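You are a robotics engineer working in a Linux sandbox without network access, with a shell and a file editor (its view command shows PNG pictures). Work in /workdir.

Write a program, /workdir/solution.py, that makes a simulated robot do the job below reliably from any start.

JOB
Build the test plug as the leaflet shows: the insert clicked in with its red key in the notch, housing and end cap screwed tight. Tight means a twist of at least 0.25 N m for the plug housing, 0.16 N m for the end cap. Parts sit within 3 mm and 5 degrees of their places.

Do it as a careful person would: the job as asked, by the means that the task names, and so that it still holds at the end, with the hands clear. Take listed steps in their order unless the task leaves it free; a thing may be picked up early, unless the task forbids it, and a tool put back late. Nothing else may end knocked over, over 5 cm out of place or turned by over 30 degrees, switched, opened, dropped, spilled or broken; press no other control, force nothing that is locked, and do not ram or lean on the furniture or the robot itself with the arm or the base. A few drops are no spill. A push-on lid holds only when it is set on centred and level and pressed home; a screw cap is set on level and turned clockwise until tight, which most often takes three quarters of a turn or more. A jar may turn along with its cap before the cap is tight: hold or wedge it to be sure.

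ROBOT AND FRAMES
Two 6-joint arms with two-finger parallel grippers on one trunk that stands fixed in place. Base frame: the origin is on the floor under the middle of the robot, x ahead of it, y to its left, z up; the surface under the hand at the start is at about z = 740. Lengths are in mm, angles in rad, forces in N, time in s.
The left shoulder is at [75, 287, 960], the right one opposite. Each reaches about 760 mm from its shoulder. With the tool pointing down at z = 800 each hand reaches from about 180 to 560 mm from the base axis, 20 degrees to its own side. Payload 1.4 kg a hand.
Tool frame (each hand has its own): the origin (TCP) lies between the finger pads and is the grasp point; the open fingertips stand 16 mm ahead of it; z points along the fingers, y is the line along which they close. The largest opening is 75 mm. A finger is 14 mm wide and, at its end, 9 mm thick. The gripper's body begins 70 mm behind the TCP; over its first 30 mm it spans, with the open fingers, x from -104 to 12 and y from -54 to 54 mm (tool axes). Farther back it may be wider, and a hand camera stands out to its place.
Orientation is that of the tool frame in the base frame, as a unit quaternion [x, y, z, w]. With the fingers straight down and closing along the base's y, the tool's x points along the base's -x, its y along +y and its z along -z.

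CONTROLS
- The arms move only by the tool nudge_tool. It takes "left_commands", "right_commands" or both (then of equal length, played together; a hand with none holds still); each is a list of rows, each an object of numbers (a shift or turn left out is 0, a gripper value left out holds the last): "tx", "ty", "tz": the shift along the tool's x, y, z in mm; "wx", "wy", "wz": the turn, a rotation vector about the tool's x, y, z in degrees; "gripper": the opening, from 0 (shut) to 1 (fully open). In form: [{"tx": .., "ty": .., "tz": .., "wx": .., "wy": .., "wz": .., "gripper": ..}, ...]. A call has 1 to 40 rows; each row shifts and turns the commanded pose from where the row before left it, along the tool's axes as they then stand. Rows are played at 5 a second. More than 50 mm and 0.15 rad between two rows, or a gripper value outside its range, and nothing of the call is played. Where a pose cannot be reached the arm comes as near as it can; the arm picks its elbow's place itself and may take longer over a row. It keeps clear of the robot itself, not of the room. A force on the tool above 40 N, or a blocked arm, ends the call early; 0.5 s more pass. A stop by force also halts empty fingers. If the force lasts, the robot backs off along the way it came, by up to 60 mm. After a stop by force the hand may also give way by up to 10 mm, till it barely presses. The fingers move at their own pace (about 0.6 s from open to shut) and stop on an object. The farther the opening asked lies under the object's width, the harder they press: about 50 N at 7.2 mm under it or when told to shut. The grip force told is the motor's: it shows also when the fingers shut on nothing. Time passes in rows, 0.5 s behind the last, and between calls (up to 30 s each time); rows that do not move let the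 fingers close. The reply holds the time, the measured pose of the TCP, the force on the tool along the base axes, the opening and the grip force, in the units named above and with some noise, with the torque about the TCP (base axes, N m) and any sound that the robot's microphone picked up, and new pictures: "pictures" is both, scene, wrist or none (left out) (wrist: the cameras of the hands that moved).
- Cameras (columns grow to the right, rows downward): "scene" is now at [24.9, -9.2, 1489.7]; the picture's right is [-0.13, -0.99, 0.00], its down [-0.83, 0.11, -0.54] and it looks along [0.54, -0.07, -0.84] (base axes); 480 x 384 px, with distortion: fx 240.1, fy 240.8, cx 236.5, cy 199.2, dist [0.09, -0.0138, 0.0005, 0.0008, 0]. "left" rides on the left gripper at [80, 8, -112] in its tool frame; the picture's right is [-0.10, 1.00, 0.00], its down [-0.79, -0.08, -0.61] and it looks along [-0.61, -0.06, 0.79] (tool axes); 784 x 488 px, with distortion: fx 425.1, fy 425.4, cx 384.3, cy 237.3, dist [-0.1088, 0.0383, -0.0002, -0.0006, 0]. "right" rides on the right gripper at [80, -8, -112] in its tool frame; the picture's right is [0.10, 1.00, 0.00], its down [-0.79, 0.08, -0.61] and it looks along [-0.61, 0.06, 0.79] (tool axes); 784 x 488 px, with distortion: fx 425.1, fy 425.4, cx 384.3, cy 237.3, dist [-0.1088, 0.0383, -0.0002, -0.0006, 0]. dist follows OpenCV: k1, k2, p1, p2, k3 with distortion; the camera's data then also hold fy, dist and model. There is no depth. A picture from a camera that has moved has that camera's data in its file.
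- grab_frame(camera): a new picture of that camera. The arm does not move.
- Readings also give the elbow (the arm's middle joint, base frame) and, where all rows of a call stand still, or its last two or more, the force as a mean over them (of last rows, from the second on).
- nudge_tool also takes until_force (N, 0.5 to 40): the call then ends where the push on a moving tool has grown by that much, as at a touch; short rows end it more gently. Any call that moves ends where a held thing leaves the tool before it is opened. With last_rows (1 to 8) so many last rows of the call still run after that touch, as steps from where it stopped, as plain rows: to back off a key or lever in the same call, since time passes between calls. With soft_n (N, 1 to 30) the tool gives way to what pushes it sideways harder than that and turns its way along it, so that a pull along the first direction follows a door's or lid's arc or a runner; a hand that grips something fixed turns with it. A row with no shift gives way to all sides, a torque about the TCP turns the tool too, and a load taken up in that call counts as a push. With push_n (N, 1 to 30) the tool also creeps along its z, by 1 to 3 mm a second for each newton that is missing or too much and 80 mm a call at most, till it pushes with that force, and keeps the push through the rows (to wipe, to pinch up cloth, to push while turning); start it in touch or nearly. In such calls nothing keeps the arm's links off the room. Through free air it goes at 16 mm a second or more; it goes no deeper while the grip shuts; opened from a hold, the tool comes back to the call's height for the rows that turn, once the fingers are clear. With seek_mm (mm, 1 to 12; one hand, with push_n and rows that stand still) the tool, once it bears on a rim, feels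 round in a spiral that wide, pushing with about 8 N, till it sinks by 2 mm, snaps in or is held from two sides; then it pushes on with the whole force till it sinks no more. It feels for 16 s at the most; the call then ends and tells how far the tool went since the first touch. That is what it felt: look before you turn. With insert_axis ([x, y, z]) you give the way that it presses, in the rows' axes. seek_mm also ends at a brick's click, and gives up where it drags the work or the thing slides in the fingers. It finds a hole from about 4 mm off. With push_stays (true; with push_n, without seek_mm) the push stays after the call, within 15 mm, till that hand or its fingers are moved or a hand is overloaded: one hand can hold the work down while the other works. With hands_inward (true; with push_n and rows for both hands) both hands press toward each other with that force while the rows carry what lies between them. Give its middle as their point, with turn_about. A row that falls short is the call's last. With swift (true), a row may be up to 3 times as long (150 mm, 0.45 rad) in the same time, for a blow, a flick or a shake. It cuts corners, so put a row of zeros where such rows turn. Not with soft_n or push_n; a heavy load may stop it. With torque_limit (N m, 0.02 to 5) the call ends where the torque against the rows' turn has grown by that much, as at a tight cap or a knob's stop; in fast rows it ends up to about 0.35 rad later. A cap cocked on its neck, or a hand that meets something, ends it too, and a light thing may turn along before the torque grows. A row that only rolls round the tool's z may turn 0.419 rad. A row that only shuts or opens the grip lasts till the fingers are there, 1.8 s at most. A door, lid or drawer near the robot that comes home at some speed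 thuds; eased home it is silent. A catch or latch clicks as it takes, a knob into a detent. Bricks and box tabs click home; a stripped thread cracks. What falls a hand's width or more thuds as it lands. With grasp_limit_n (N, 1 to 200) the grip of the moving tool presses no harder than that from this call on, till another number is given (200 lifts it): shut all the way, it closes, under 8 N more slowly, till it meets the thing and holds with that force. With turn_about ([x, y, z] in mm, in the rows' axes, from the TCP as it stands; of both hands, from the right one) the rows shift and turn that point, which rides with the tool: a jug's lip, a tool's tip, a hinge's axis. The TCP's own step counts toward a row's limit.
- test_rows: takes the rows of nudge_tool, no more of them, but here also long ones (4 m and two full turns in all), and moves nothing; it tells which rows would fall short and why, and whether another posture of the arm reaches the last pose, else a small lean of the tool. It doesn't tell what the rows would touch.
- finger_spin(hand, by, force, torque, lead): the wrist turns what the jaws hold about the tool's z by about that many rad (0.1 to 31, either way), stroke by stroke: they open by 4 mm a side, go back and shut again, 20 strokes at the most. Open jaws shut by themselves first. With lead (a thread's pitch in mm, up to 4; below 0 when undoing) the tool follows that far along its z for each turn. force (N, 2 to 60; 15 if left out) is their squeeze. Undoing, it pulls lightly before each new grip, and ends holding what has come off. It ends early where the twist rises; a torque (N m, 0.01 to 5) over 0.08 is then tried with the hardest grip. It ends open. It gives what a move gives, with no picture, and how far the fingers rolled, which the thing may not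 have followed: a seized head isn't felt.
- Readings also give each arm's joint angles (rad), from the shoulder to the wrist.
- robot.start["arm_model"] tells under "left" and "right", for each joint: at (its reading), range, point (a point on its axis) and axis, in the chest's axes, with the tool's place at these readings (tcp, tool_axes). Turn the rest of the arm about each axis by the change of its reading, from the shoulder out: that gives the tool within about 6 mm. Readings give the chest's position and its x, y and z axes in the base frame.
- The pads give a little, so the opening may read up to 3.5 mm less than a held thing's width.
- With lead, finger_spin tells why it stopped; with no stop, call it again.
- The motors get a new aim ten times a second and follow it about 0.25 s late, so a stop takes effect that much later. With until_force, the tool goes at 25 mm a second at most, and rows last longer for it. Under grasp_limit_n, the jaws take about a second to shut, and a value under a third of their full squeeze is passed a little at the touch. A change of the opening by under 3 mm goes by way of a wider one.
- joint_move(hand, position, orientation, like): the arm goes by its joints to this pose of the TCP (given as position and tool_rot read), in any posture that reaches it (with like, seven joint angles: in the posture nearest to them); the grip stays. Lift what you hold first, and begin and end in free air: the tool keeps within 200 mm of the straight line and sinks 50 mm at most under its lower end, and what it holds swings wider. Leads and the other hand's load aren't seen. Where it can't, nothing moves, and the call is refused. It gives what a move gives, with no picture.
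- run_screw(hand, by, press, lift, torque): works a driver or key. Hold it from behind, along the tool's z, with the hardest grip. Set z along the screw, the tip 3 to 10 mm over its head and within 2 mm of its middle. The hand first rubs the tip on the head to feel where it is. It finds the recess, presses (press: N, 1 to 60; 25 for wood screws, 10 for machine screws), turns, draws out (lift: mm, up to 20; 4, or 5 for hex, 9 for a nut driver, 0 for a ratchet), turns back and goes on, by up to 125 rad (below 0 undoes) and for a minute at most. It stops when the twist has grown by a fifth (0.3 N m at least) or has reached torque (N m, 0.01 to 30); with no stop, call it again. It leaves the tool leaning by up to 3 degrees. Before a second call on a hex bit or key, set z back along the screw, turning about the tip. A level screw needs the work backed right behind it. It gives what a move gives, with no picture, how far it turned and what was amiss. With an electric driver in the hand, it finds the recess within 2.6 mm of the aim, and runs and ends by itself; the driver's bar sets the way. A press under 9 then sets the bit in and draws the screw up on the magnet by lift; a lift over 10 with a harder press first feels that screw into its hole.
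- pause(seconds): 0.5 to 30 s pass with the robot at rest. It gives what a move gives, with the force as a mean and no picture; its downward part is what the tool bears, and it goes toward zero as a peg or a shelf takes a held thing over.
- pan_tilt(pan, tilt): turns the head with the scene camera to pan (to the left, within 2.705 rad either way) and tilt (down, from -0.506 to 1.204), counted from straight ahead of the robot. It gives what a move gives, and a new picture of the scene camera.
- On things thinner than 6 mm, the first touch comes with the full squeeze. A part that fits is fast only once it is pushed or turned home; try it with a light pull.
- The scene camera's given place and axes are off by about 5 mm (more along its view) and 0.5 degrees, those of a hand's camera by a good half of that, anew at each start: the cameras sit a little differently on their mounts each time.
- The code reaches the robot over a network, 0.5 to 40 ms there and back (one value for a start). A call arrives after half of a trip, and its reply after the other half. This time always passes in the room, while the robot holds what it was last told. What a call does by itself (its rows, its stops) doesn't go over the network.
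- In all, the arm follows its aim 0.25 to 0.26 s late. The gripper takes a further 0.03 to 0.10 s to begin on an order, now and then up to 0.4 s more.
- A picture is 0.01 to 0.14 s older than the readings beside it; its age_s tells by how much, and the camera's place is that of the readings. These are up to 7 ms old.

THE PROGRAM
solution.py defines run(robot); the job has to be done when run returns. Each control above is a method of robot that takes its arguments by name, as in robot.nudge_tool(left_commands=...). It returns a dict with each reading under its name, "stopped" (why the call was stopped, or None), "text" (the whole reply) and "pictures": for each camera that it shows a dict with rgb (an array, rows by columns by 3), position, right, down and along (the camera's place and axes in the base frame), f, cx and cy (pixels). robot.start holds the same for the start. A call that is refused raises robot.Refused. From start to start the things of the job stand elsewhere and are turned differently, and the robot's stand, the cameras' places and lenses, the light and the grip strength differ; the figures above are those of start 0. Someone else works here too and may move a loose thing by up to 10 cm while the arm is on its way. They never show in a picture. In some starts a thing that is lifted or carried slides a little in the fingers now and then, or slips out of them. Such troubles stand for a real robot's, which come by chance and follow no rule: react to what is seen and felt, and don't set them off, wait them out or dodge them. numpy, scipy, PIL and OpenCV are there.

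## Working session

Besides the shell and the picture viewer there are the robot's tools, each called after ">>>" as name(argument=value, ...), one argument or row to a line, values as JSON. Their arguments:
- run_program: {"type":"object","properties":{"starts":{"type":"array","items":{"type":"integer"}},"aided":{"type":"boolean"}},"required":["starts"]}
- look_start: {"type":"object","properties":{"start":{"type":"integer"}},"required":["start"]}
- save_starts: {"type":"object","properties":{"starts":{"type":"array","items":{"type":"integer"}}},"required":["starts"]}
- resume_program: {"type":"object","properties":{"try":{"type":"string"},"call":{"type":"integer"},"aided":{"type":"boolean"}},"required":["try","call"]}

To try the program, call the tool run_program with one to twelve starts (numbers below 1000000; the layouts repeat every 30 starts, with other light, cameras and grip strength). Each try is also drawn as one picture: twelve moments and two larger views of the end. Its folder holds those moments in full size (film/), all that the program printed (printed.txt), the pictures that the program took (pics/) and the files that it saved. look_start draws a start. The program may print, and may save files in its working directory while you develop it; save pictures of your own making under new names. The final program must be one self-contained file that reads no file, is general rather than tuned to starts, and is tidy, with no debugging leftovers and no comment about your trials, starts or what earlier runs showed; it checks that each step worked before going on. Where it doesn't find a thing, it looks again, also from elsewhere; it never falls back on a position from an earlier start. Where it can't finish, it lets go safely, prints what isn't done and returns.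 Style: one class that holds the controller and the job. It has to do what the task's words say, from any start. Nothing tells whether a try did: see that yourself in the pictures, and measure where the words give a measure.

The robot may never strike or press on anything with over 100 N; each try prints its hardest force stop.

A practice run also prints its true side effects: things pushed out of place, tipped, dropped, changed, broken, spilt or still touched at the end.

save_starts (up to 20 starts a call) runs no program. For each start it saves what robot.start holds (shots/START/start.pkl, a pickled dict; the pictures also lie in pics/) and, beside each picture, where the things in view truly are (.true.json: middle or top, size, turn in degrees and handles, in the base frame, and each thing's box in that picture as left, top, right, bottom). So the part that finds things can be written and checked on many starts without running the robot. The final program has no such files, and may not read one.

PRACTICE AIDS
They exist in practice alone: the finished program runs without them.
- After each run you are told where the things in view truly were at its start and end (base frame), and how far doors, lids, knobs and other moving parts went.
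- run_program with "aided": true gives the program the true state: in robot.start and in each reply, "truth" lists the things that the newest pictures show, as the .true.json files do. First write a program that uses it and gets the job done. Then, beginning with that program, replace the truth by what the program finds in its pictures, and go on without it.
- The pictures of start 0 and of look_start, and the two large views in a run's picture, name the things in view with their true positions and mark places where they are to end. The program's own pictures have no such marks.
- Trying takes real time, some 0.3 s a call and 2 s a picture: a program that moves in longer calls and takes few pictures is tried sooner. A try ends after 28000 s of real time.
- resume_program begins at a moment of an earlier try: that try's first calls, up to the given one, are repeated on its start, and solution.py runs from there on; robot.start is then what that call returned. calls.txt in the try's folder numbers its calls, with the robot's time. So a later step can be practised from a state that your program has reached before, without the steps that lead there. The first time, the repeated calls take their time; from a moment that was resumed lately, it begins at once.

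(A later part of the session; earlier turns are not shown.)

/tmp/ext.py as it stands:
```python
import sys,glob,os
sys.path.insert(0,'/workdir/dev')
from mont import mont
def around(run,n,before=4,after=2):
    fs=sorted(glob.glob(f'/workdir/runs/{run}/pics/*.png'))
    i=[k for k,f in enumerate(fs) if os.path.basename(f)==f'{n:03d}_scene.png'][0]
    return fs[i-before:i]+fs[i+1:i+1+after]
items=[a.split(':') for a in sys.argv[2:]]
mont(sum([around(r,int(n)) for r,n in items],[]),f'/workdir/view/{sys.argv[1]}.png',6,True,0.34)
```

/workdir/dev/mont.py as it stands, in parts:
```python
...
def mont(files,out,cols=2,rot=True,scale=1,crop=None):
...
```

View /workdir/view/a.png

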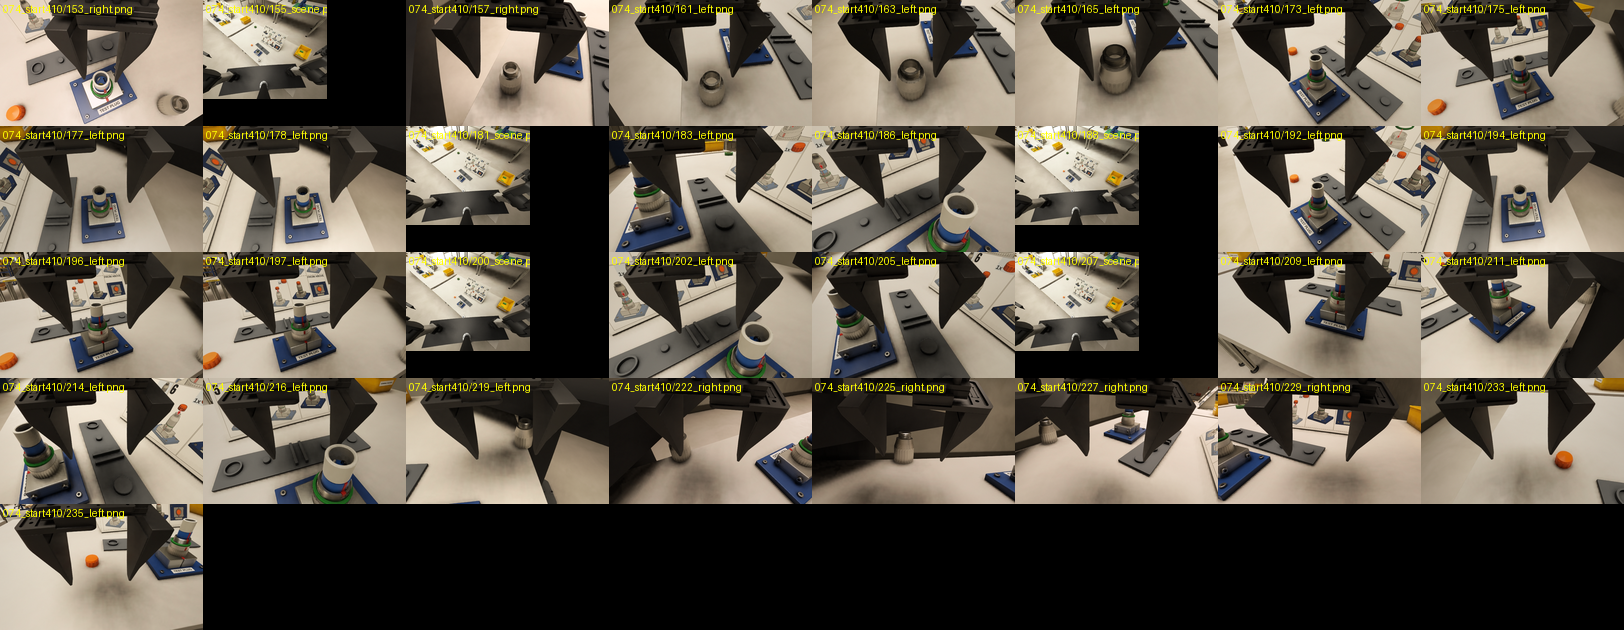

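```bash
cd /workdir && rm -f view/*.png && python3 /tmp/ext.py a 074_start402:23 074_start406:78 074_start406:121 074_start409:85 074_start409:120 075_start414:95 075_start414:129 075_start415:160 && python3 /tmp/ext.py b 076_start423:34 076_start429:26 076_start429:169 076_start430:165 076_start431:118 076_start431:129 076_start431:138 && ls view; sed -n 160,182p runs/074_start410/calls.txt
```

```text
a.png
b.png
160 523.5 s nudge_tool
161 523.5 s grab_frame
162 528.7 s nudge_tool
163 528.7 s grab_frame
164 558.7 s grab_frame
165 565.5 s nudge_tool
166 565.5 s grab_frame
167 573.6 s nudge_tool
168 573.6 s grab_frame
169 598.8 s nudge_tool
170 598.8 s grab_frame
171 623.7 s nudge_tool
172 623.7 s grab_frame
173 629.9 s nudge_tool
174 629.9 s grab_frame
175 649.3 s nudge_tool
176 649.3 s grab_frame
177 669.8 s nudge_tool
178 669.8 s grab_frame
179 690.5 s nudge_tool
180 690.5 s grab_frame
181 712.3 s nudge_tool
182 712.4 s grab_frame
```

View /workdir/view/a.png

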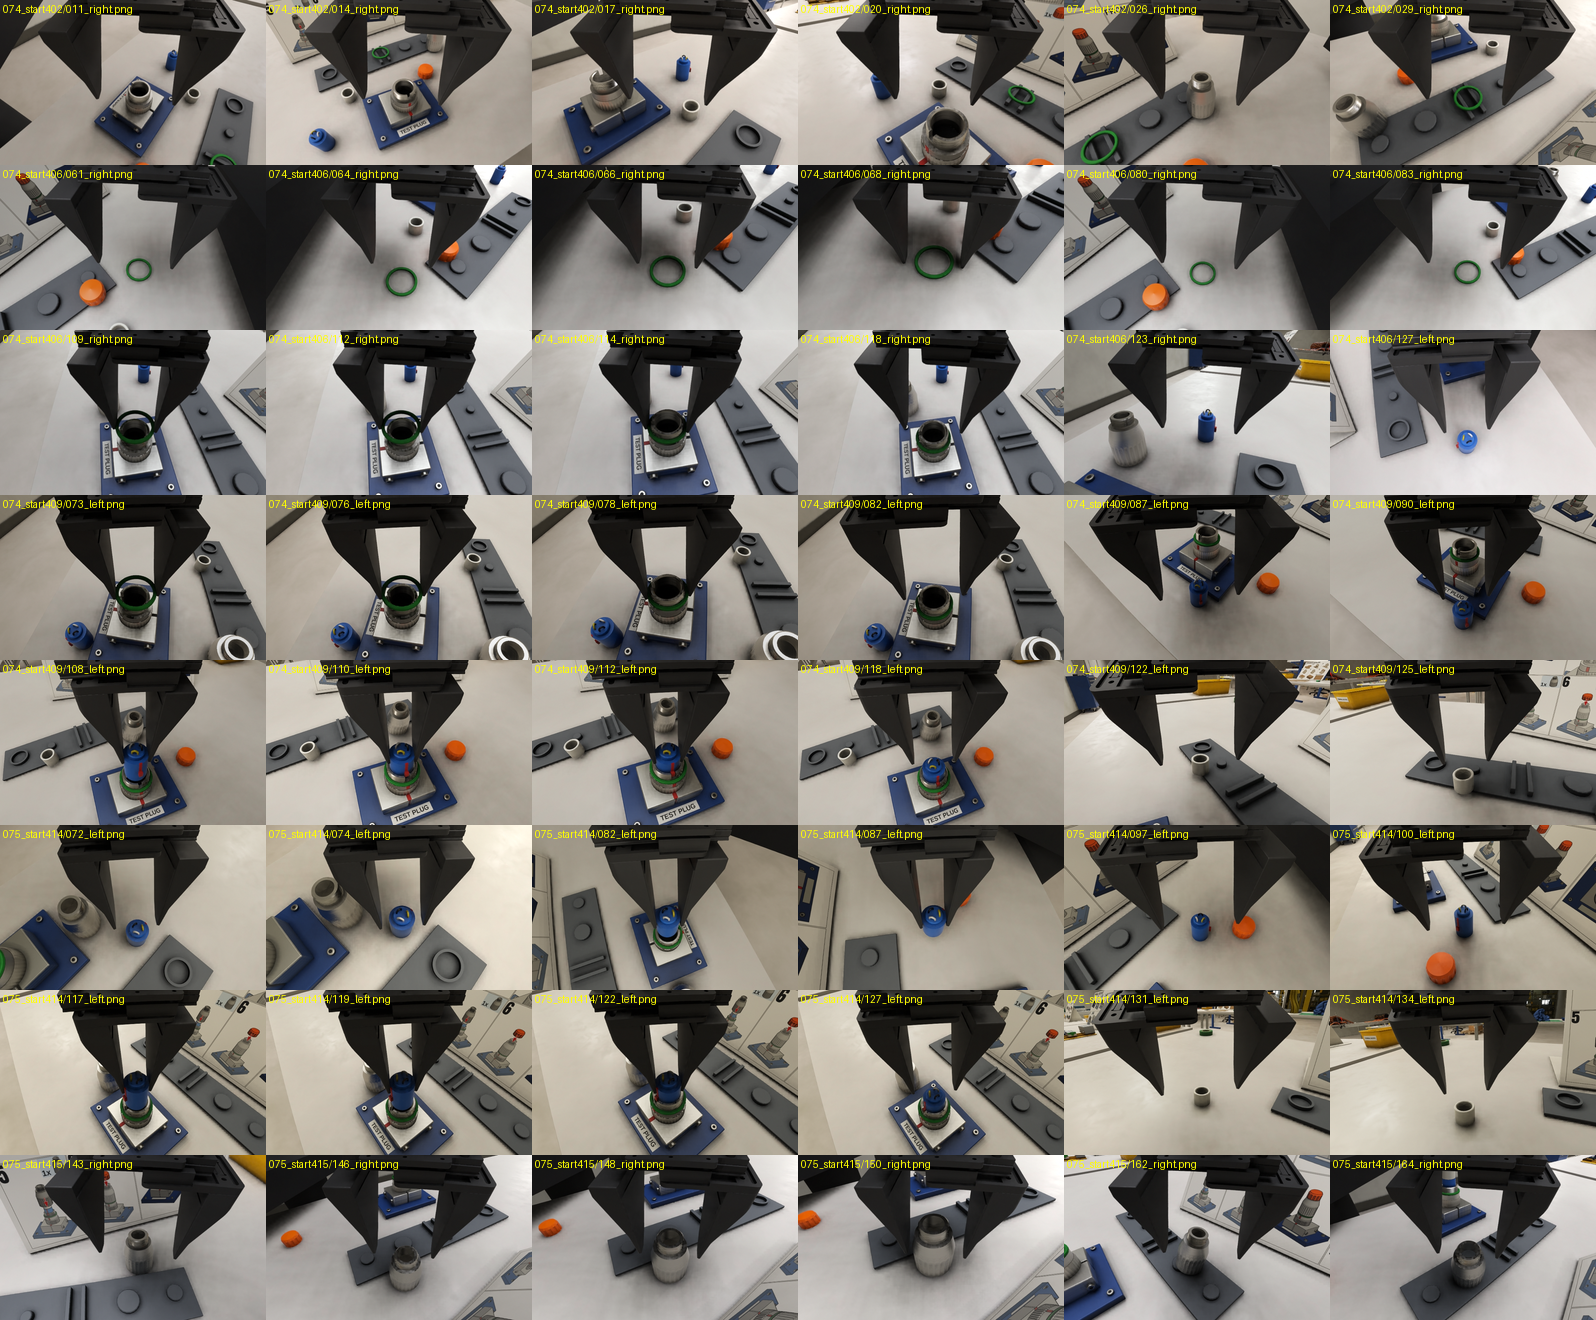

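View /workdir/view/b.png

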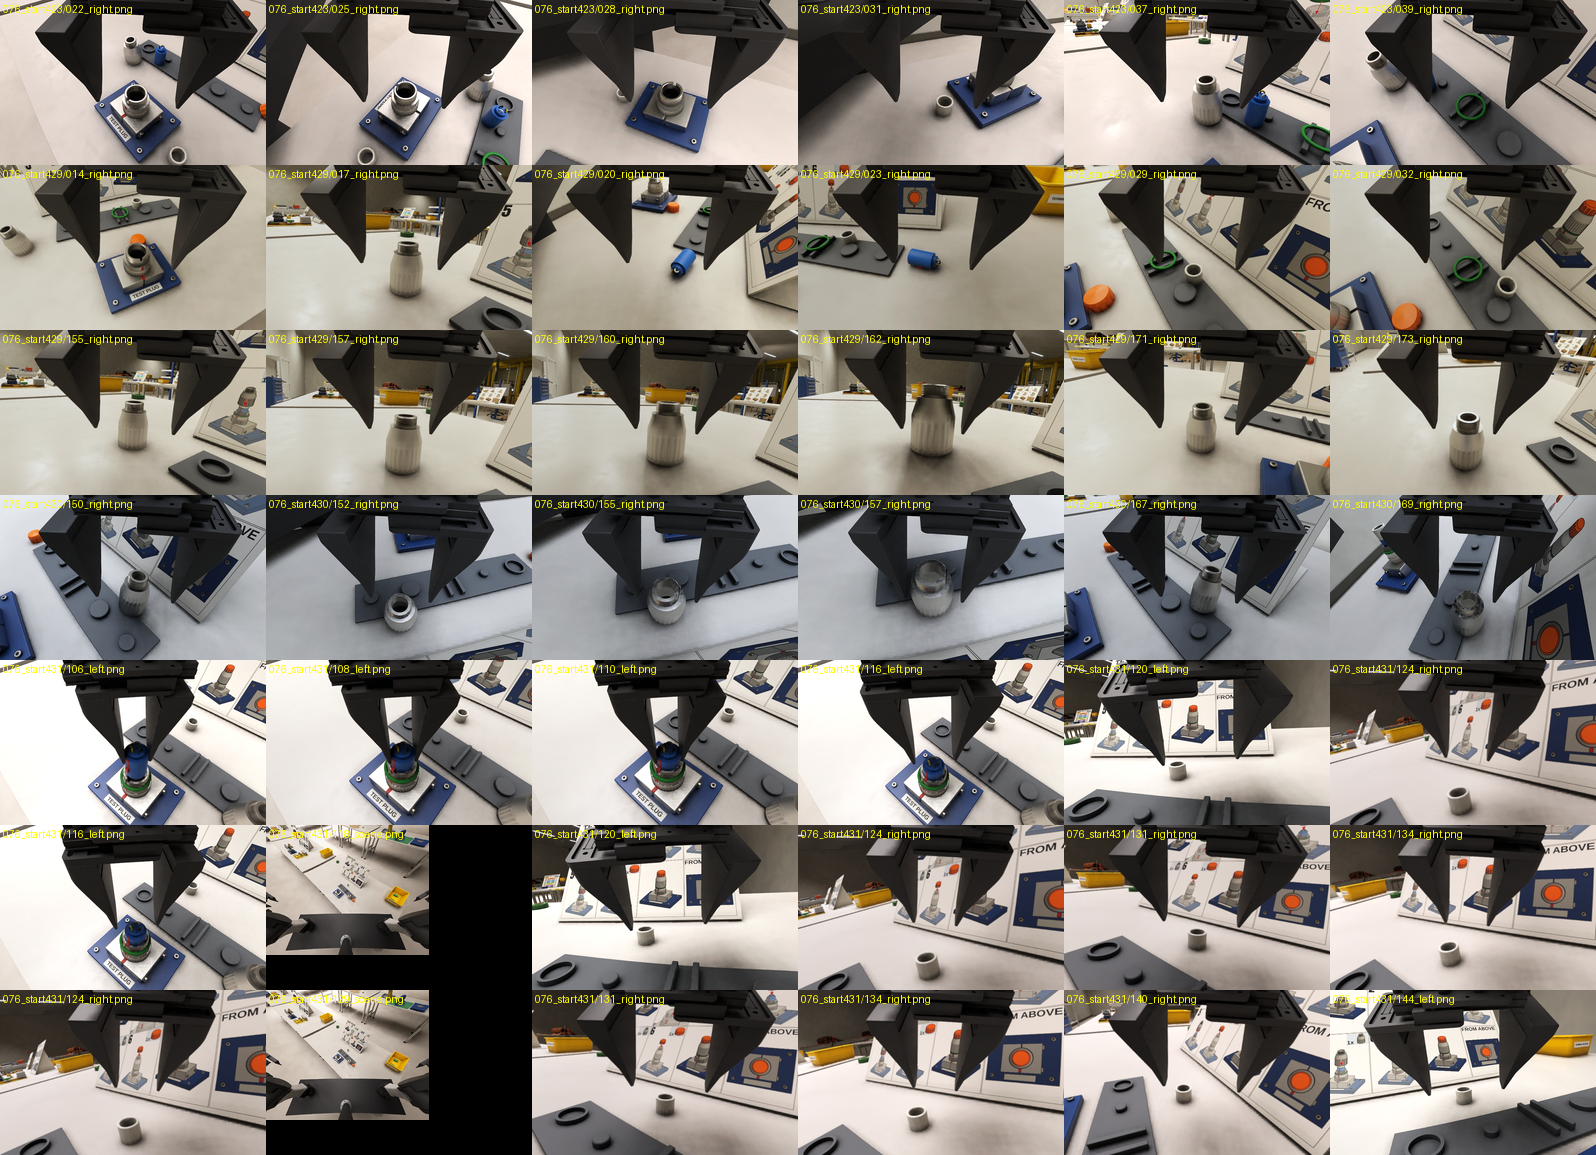

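```bash
cd /workdir && rm -f view/*.png && python3 dev/mont.py 074_start406 20-100 -c 8 -s 0.26 -o a && python3 dev/mont.py 074_start409 20-72 -c 8 -s 0.26 -o b && python3 dev/mont.py 075_start418 15-108 -c 8 -s 0.26 -o c && python3 dev/mont.py 075_start420 15-91 -c 8 -s 0.26 -o d && python3 dev/mont.py 075_start422 15-94 -c 8 -s 0.26 -o e; ls view
```

```text
a.png
b.png
c.png
d.png
e.png
```

View /workdir/view/a.png

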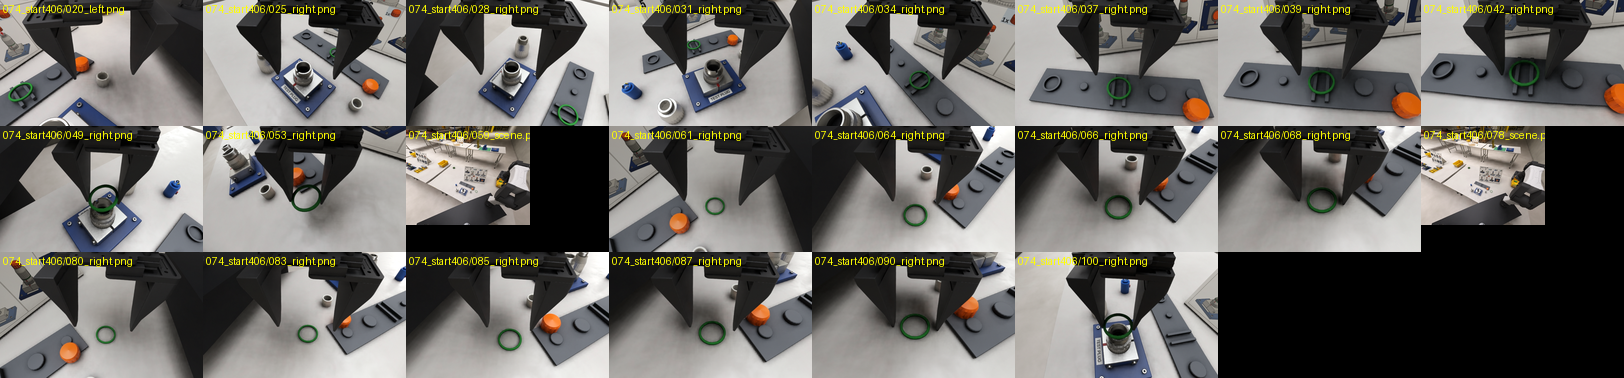

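View /workdir/view/b.png

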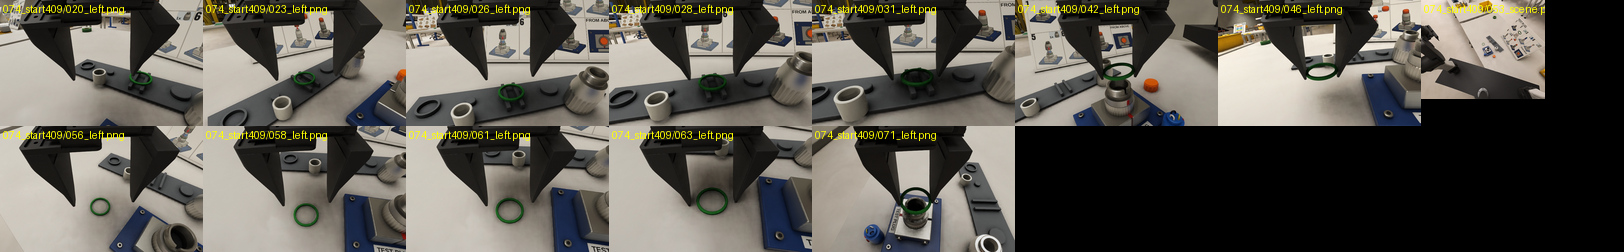

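View /workdir/view/c.png

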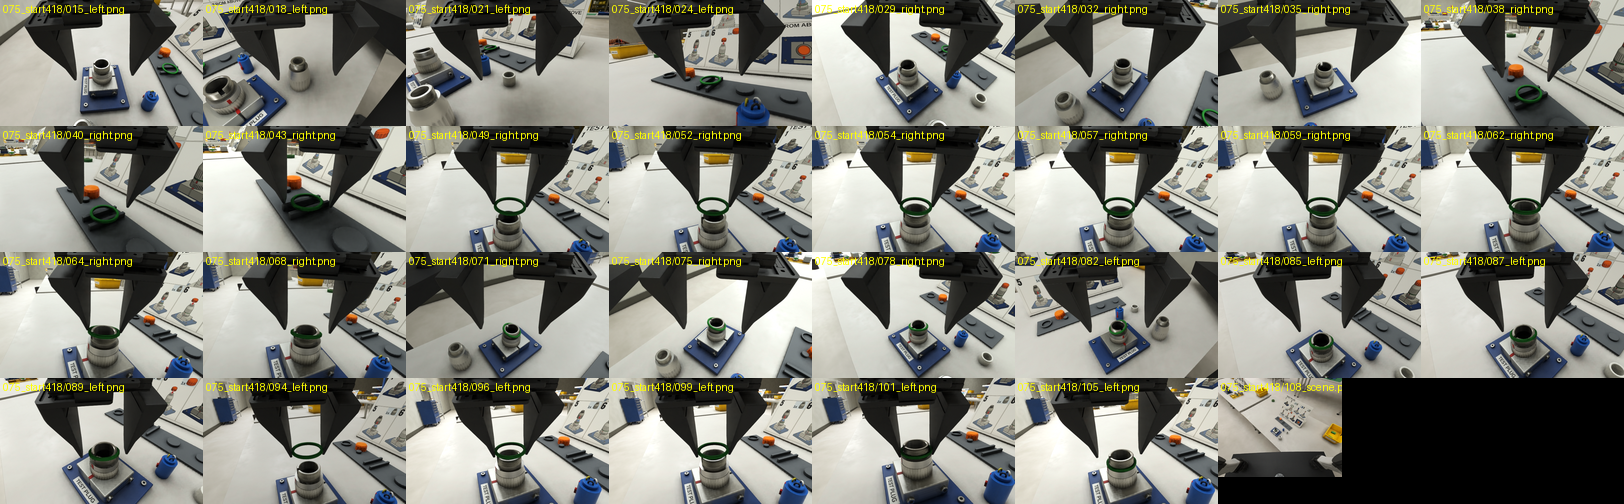

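View /workdir/view/d.png

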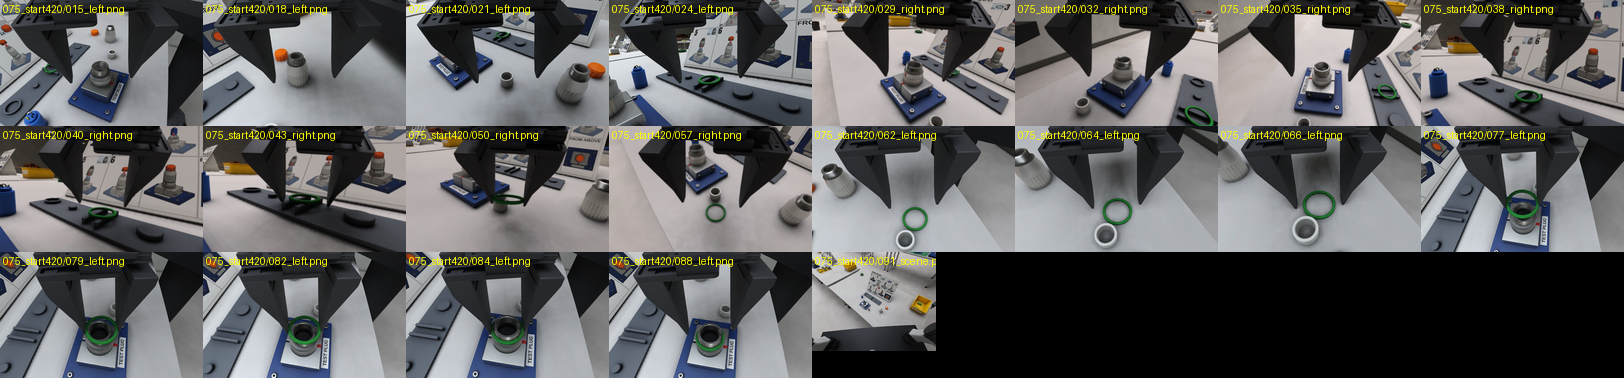

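View /workdir/view/e.png

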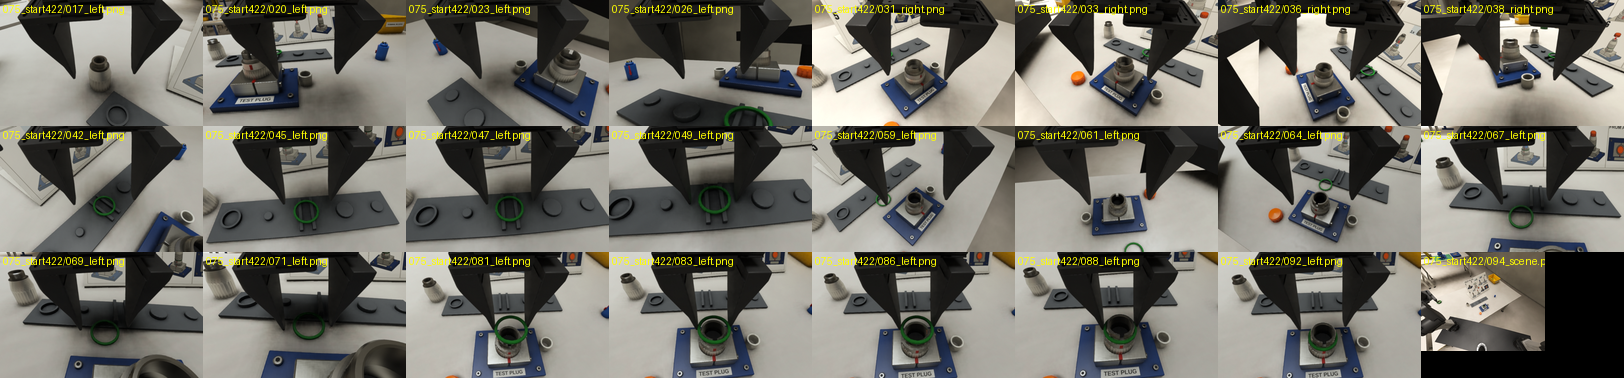

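```bash
cd /workdir && rm -f view/*.png && cat > /tmp/multi.py <<'E'
import sys,glob,os
sys.path.insert(0,'/workdir/dev')
from mont import mont
fs=[]
for a in sys.argv[2:]:
    r,rg=a.split(':');lo,hi=map(int,rg.split('-'))
    fs+=[f for f in sorted(glob.glob(f'/workdir/runs/{r}/pics/*.png')) if lo<=int(os.path.basename(f)[:3])<=hi]
mont(fs,f'/workdir/view/{sys.argv[1]}.png',10,True,0.23)
E
python3 /tmp/multi.py a 074_start402:57-122 074_start404:66-124 074_start410:56-111 076_start426:63-122 076_start431:55-117; python3 /tmp/multi.py b 074_start412:68-141 076_start428:60-127 076_start429:63-120 075_start416:110-166 075_start420:91-147; python3 /tmp/multi.py c 075_start419:15-78 074_start405:100-155 075_start422:94-145 076_start431:138-207; ls view
```

```text
a.png
b.png
c.png
```

View /workdir/view/a.png

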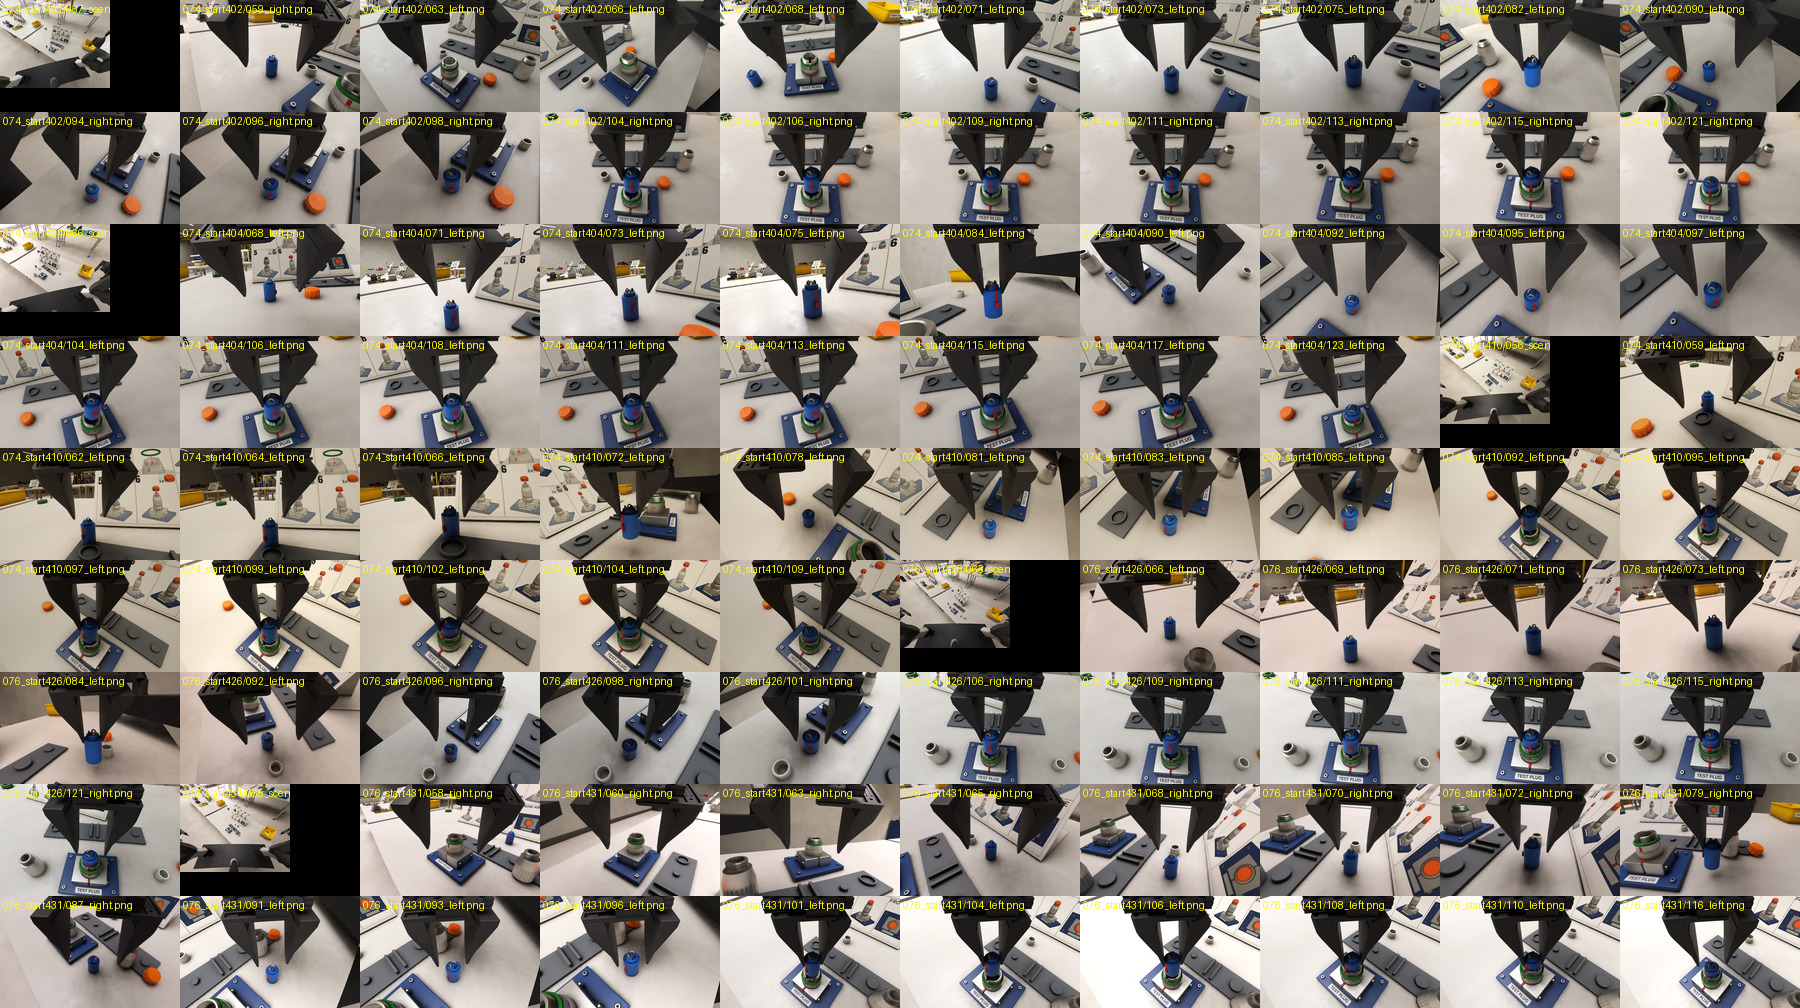

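View /workdir/view/b.png

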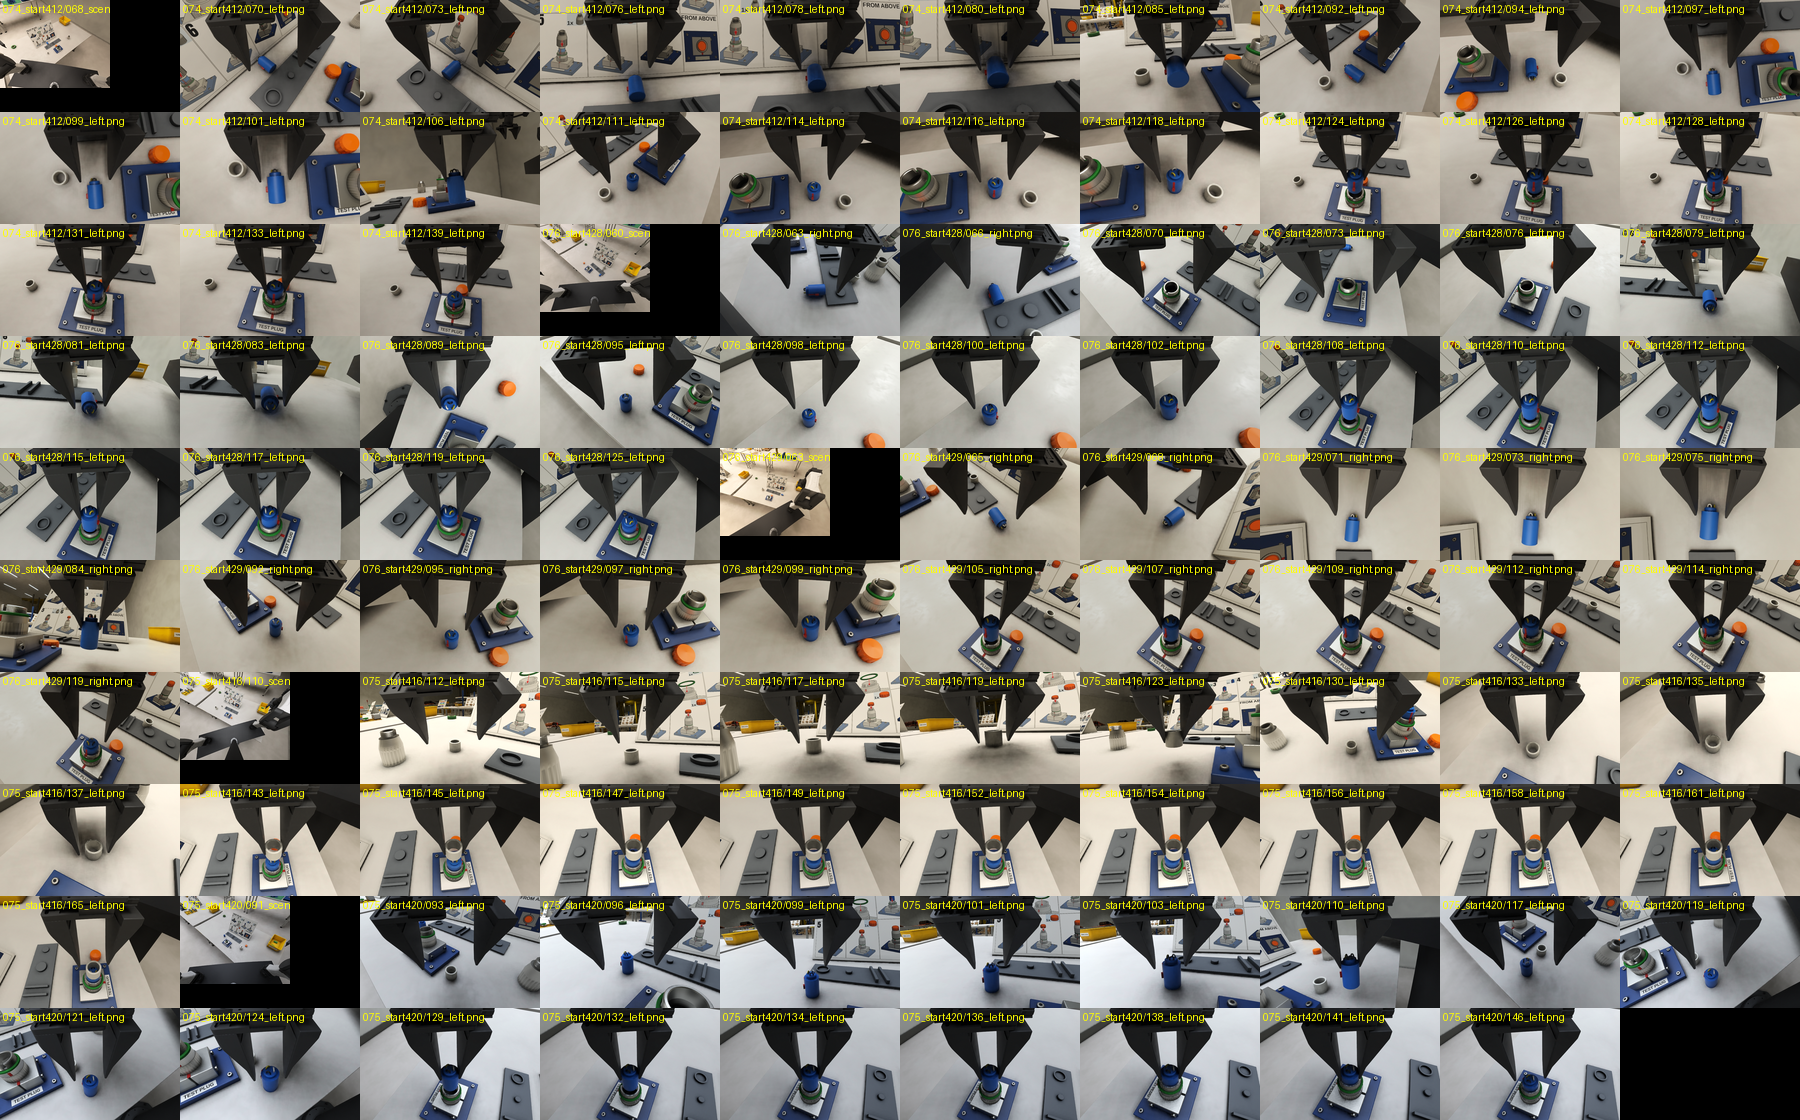

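View /workdir/view/c.png

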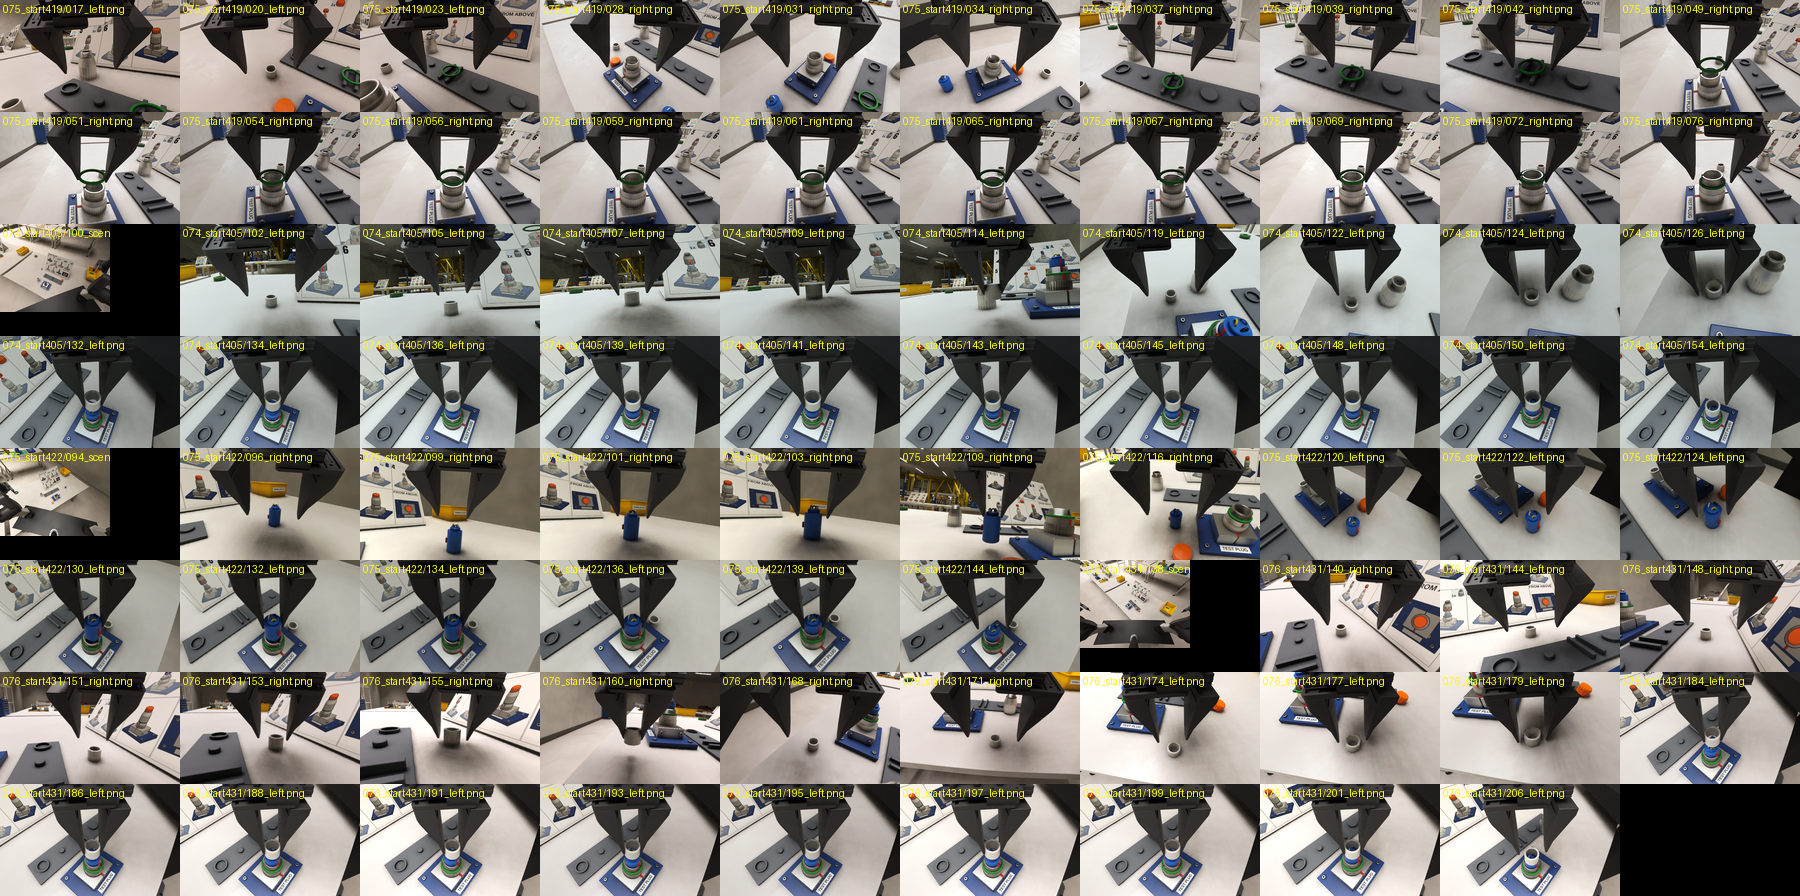

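View /workdir/runs/076_start431/film.png

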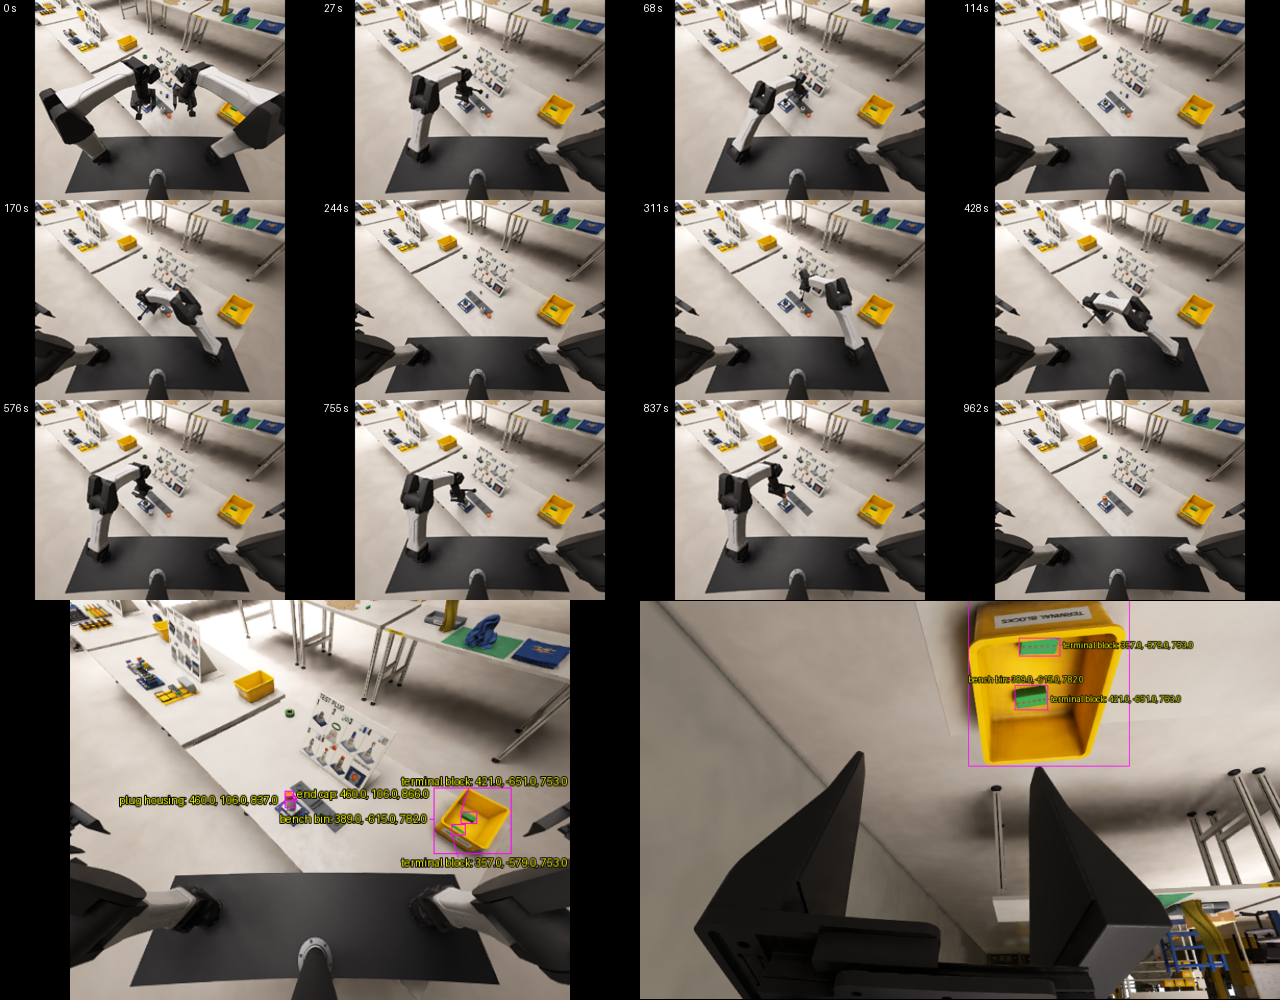

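```bash
cd /workdir && cmp solution.py dev/safety_6.py && echo unchanged && grep -nE "^(import|from|class|def) " solution.py; grep -nE "open\(|np\.load|pickle|imread|imwrite|truth|\.save\(" solution.py; grep -n "print(" solution.py
```

```text
unchanged
7:import itertools
8:from collections import namedtuple
9:from types import SimpleNamespace
11:import cv2
12:import numpy as np
13:from scipy.ndimage import gaussian_filter1d
14:from scipy.optimize import least_squares
15:from scipy.sparse import csr_matrix
16:from scipy.sparse.csgraph import dijkstra
17:from scipy.spatial.transform import Rotation
32:def frame(position=(0, 0, 0), rotvec=(0, 0, 0)):
41:def frame_of_axes(position, axes):
45:def inverse(pose):
52:def apply(pose, points):
57:def turn_of(pose):
61:def gap_between(start, end):
66:def unit(vectors):
71:def make_view(picture):
85:def project(view, points):
97:def sample(image, pixels, border=0, order=cv2.INTER_LINEAR):
108:def edge_rows(points, along, outward, colour, weight):
114:def line_edge(start, end, outward, colour, weight=1.0, spacing=2.5):
121:def box_edge(x0, x1, y0, y1, z, colour, weight=1.0, trim=1.5):
128:def circle_edge(radius, z, colour, weight=1.0, count=40, centre=(0, 0)):
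134:def flank_edge(eye, low, high, colour, weight=1.0):
148:def facing(rows, eye):
153:def in_sight(rows, eye, solid):
159:def pixels_of(view, points):
163:def eye_of(view, pose):
168:def on_picture(view, pose, rows):
176:def contrast(slope, colours):
186:def scan_edges(view, pose, rows, centre, reach):
211:def turned_shape(profile, colour):
226:def turned_rows(shape, eye):
242:def turned_outline(shape, eye):
252:def slopes(view, blur):
258:def match_shifts(view, pose, rows, shifts, gradient):
270:def peaks(ratings, places, count, apart):
279:def boldest_step(scan, gap, stiffness, reach):
297:def nearest_step(scan, gap, stiffness, reach):
312:def fit(views, outline, pose, prior, sigma, height=0, reaches=(10, 5, 2, 1.5, 1.5)):
334:def snap(view, outline, pose, span, sigma, height=0, starts=2):
352:def finger_points(points, side, opening):
356:def finger_outline(opening):
370:def grid_of(xs, ys, zs):
374:def find_mount(view, mount, opening):
383:def hide(view, points, margin):
390:def hide_gripper(view, mount, opening):
415:def ring_outline(eye):
424:def outline_of(name):
428:def in_fixture(points, built):
439:def fixture_outline(eye, built):
459:def outline_at_fixture(name, pose, built):
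477:def make_arm(model, chest):
488:def chain(arm, joints):
501:def bearing(vectors):
505:def solve(arm, poses, seed=None, margin=0.06):
533:def share(values, none, full):
537:def colour_maps(view):
545:def values_at(view, image, poses, points):
551:def mean_at(view, image, poses, points):
555:def poses_round(middle, spans, steps):
561:def best_pose(rate, middle, spans, steps):
570:def rectangle(x, y, z, count=5):
577:def find_board(view):
598:def find_fixture(view, middle, spans, steps):
617:def on_sheet(places):
622:def find_leaflet(view, board):
635:def find_brink(view, board, fixture):
645:def drum(radius, low, high, count=12):
649:def middle_of(name, pose):
653:def hull_of(name, pose):
660:def oddness(view, board, size):
676:def find_spots(view, bench, names, shunned, known):
715:def hide_scenery(view, fixture, leaflet, height):
728:def find_spin(view, pose):
748:def cap_is_reversed(views, pose):
759:def lacks_sleeve(view, fixture):
767:def end_for_end(views, name, pose, length):
773:def best_of(fits, views, name):
786:def resting_poses(name):
797:def colour_match(views, name, pose):
807:def recognise(view, name, places):
828:def plug_drums(built):
833:def relief(points, built):
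841:def leans_all_round(count):
847:def find_fallen(views, name, fixture, built):
885:def pointing(azimuth, tilt):
891:def raised(pose, height):
895:def block(pose, x, y, low, high, radius=0.0):
900:def clearance(points, obstacles):
911:def hand_balls(opening):
922:def cheapest_way(cost, level):
963:def grasps(name):
973:def width_of(name):
977:def fingertips(name):
981:def fingertips_on(held):
986:def upright(pose):
992:def sits(pose, height):
997:def is_plain(pose, span):
1002:def alike(name, pose, other):
1009:def eased(length, last):
1018:def rows_along(arm, path, pace, finish):
1032:def partway(start, end, part):
1038:def cheapest(cost):
1042:class PlugBuilder:
1989:def run(robot):
1984:            print(f"Not done: {', '.join(self.todo)} ({trouble or 'parts kept coming off'}).")
1986:            print("Not done: the insert's catch has let go again.")
```

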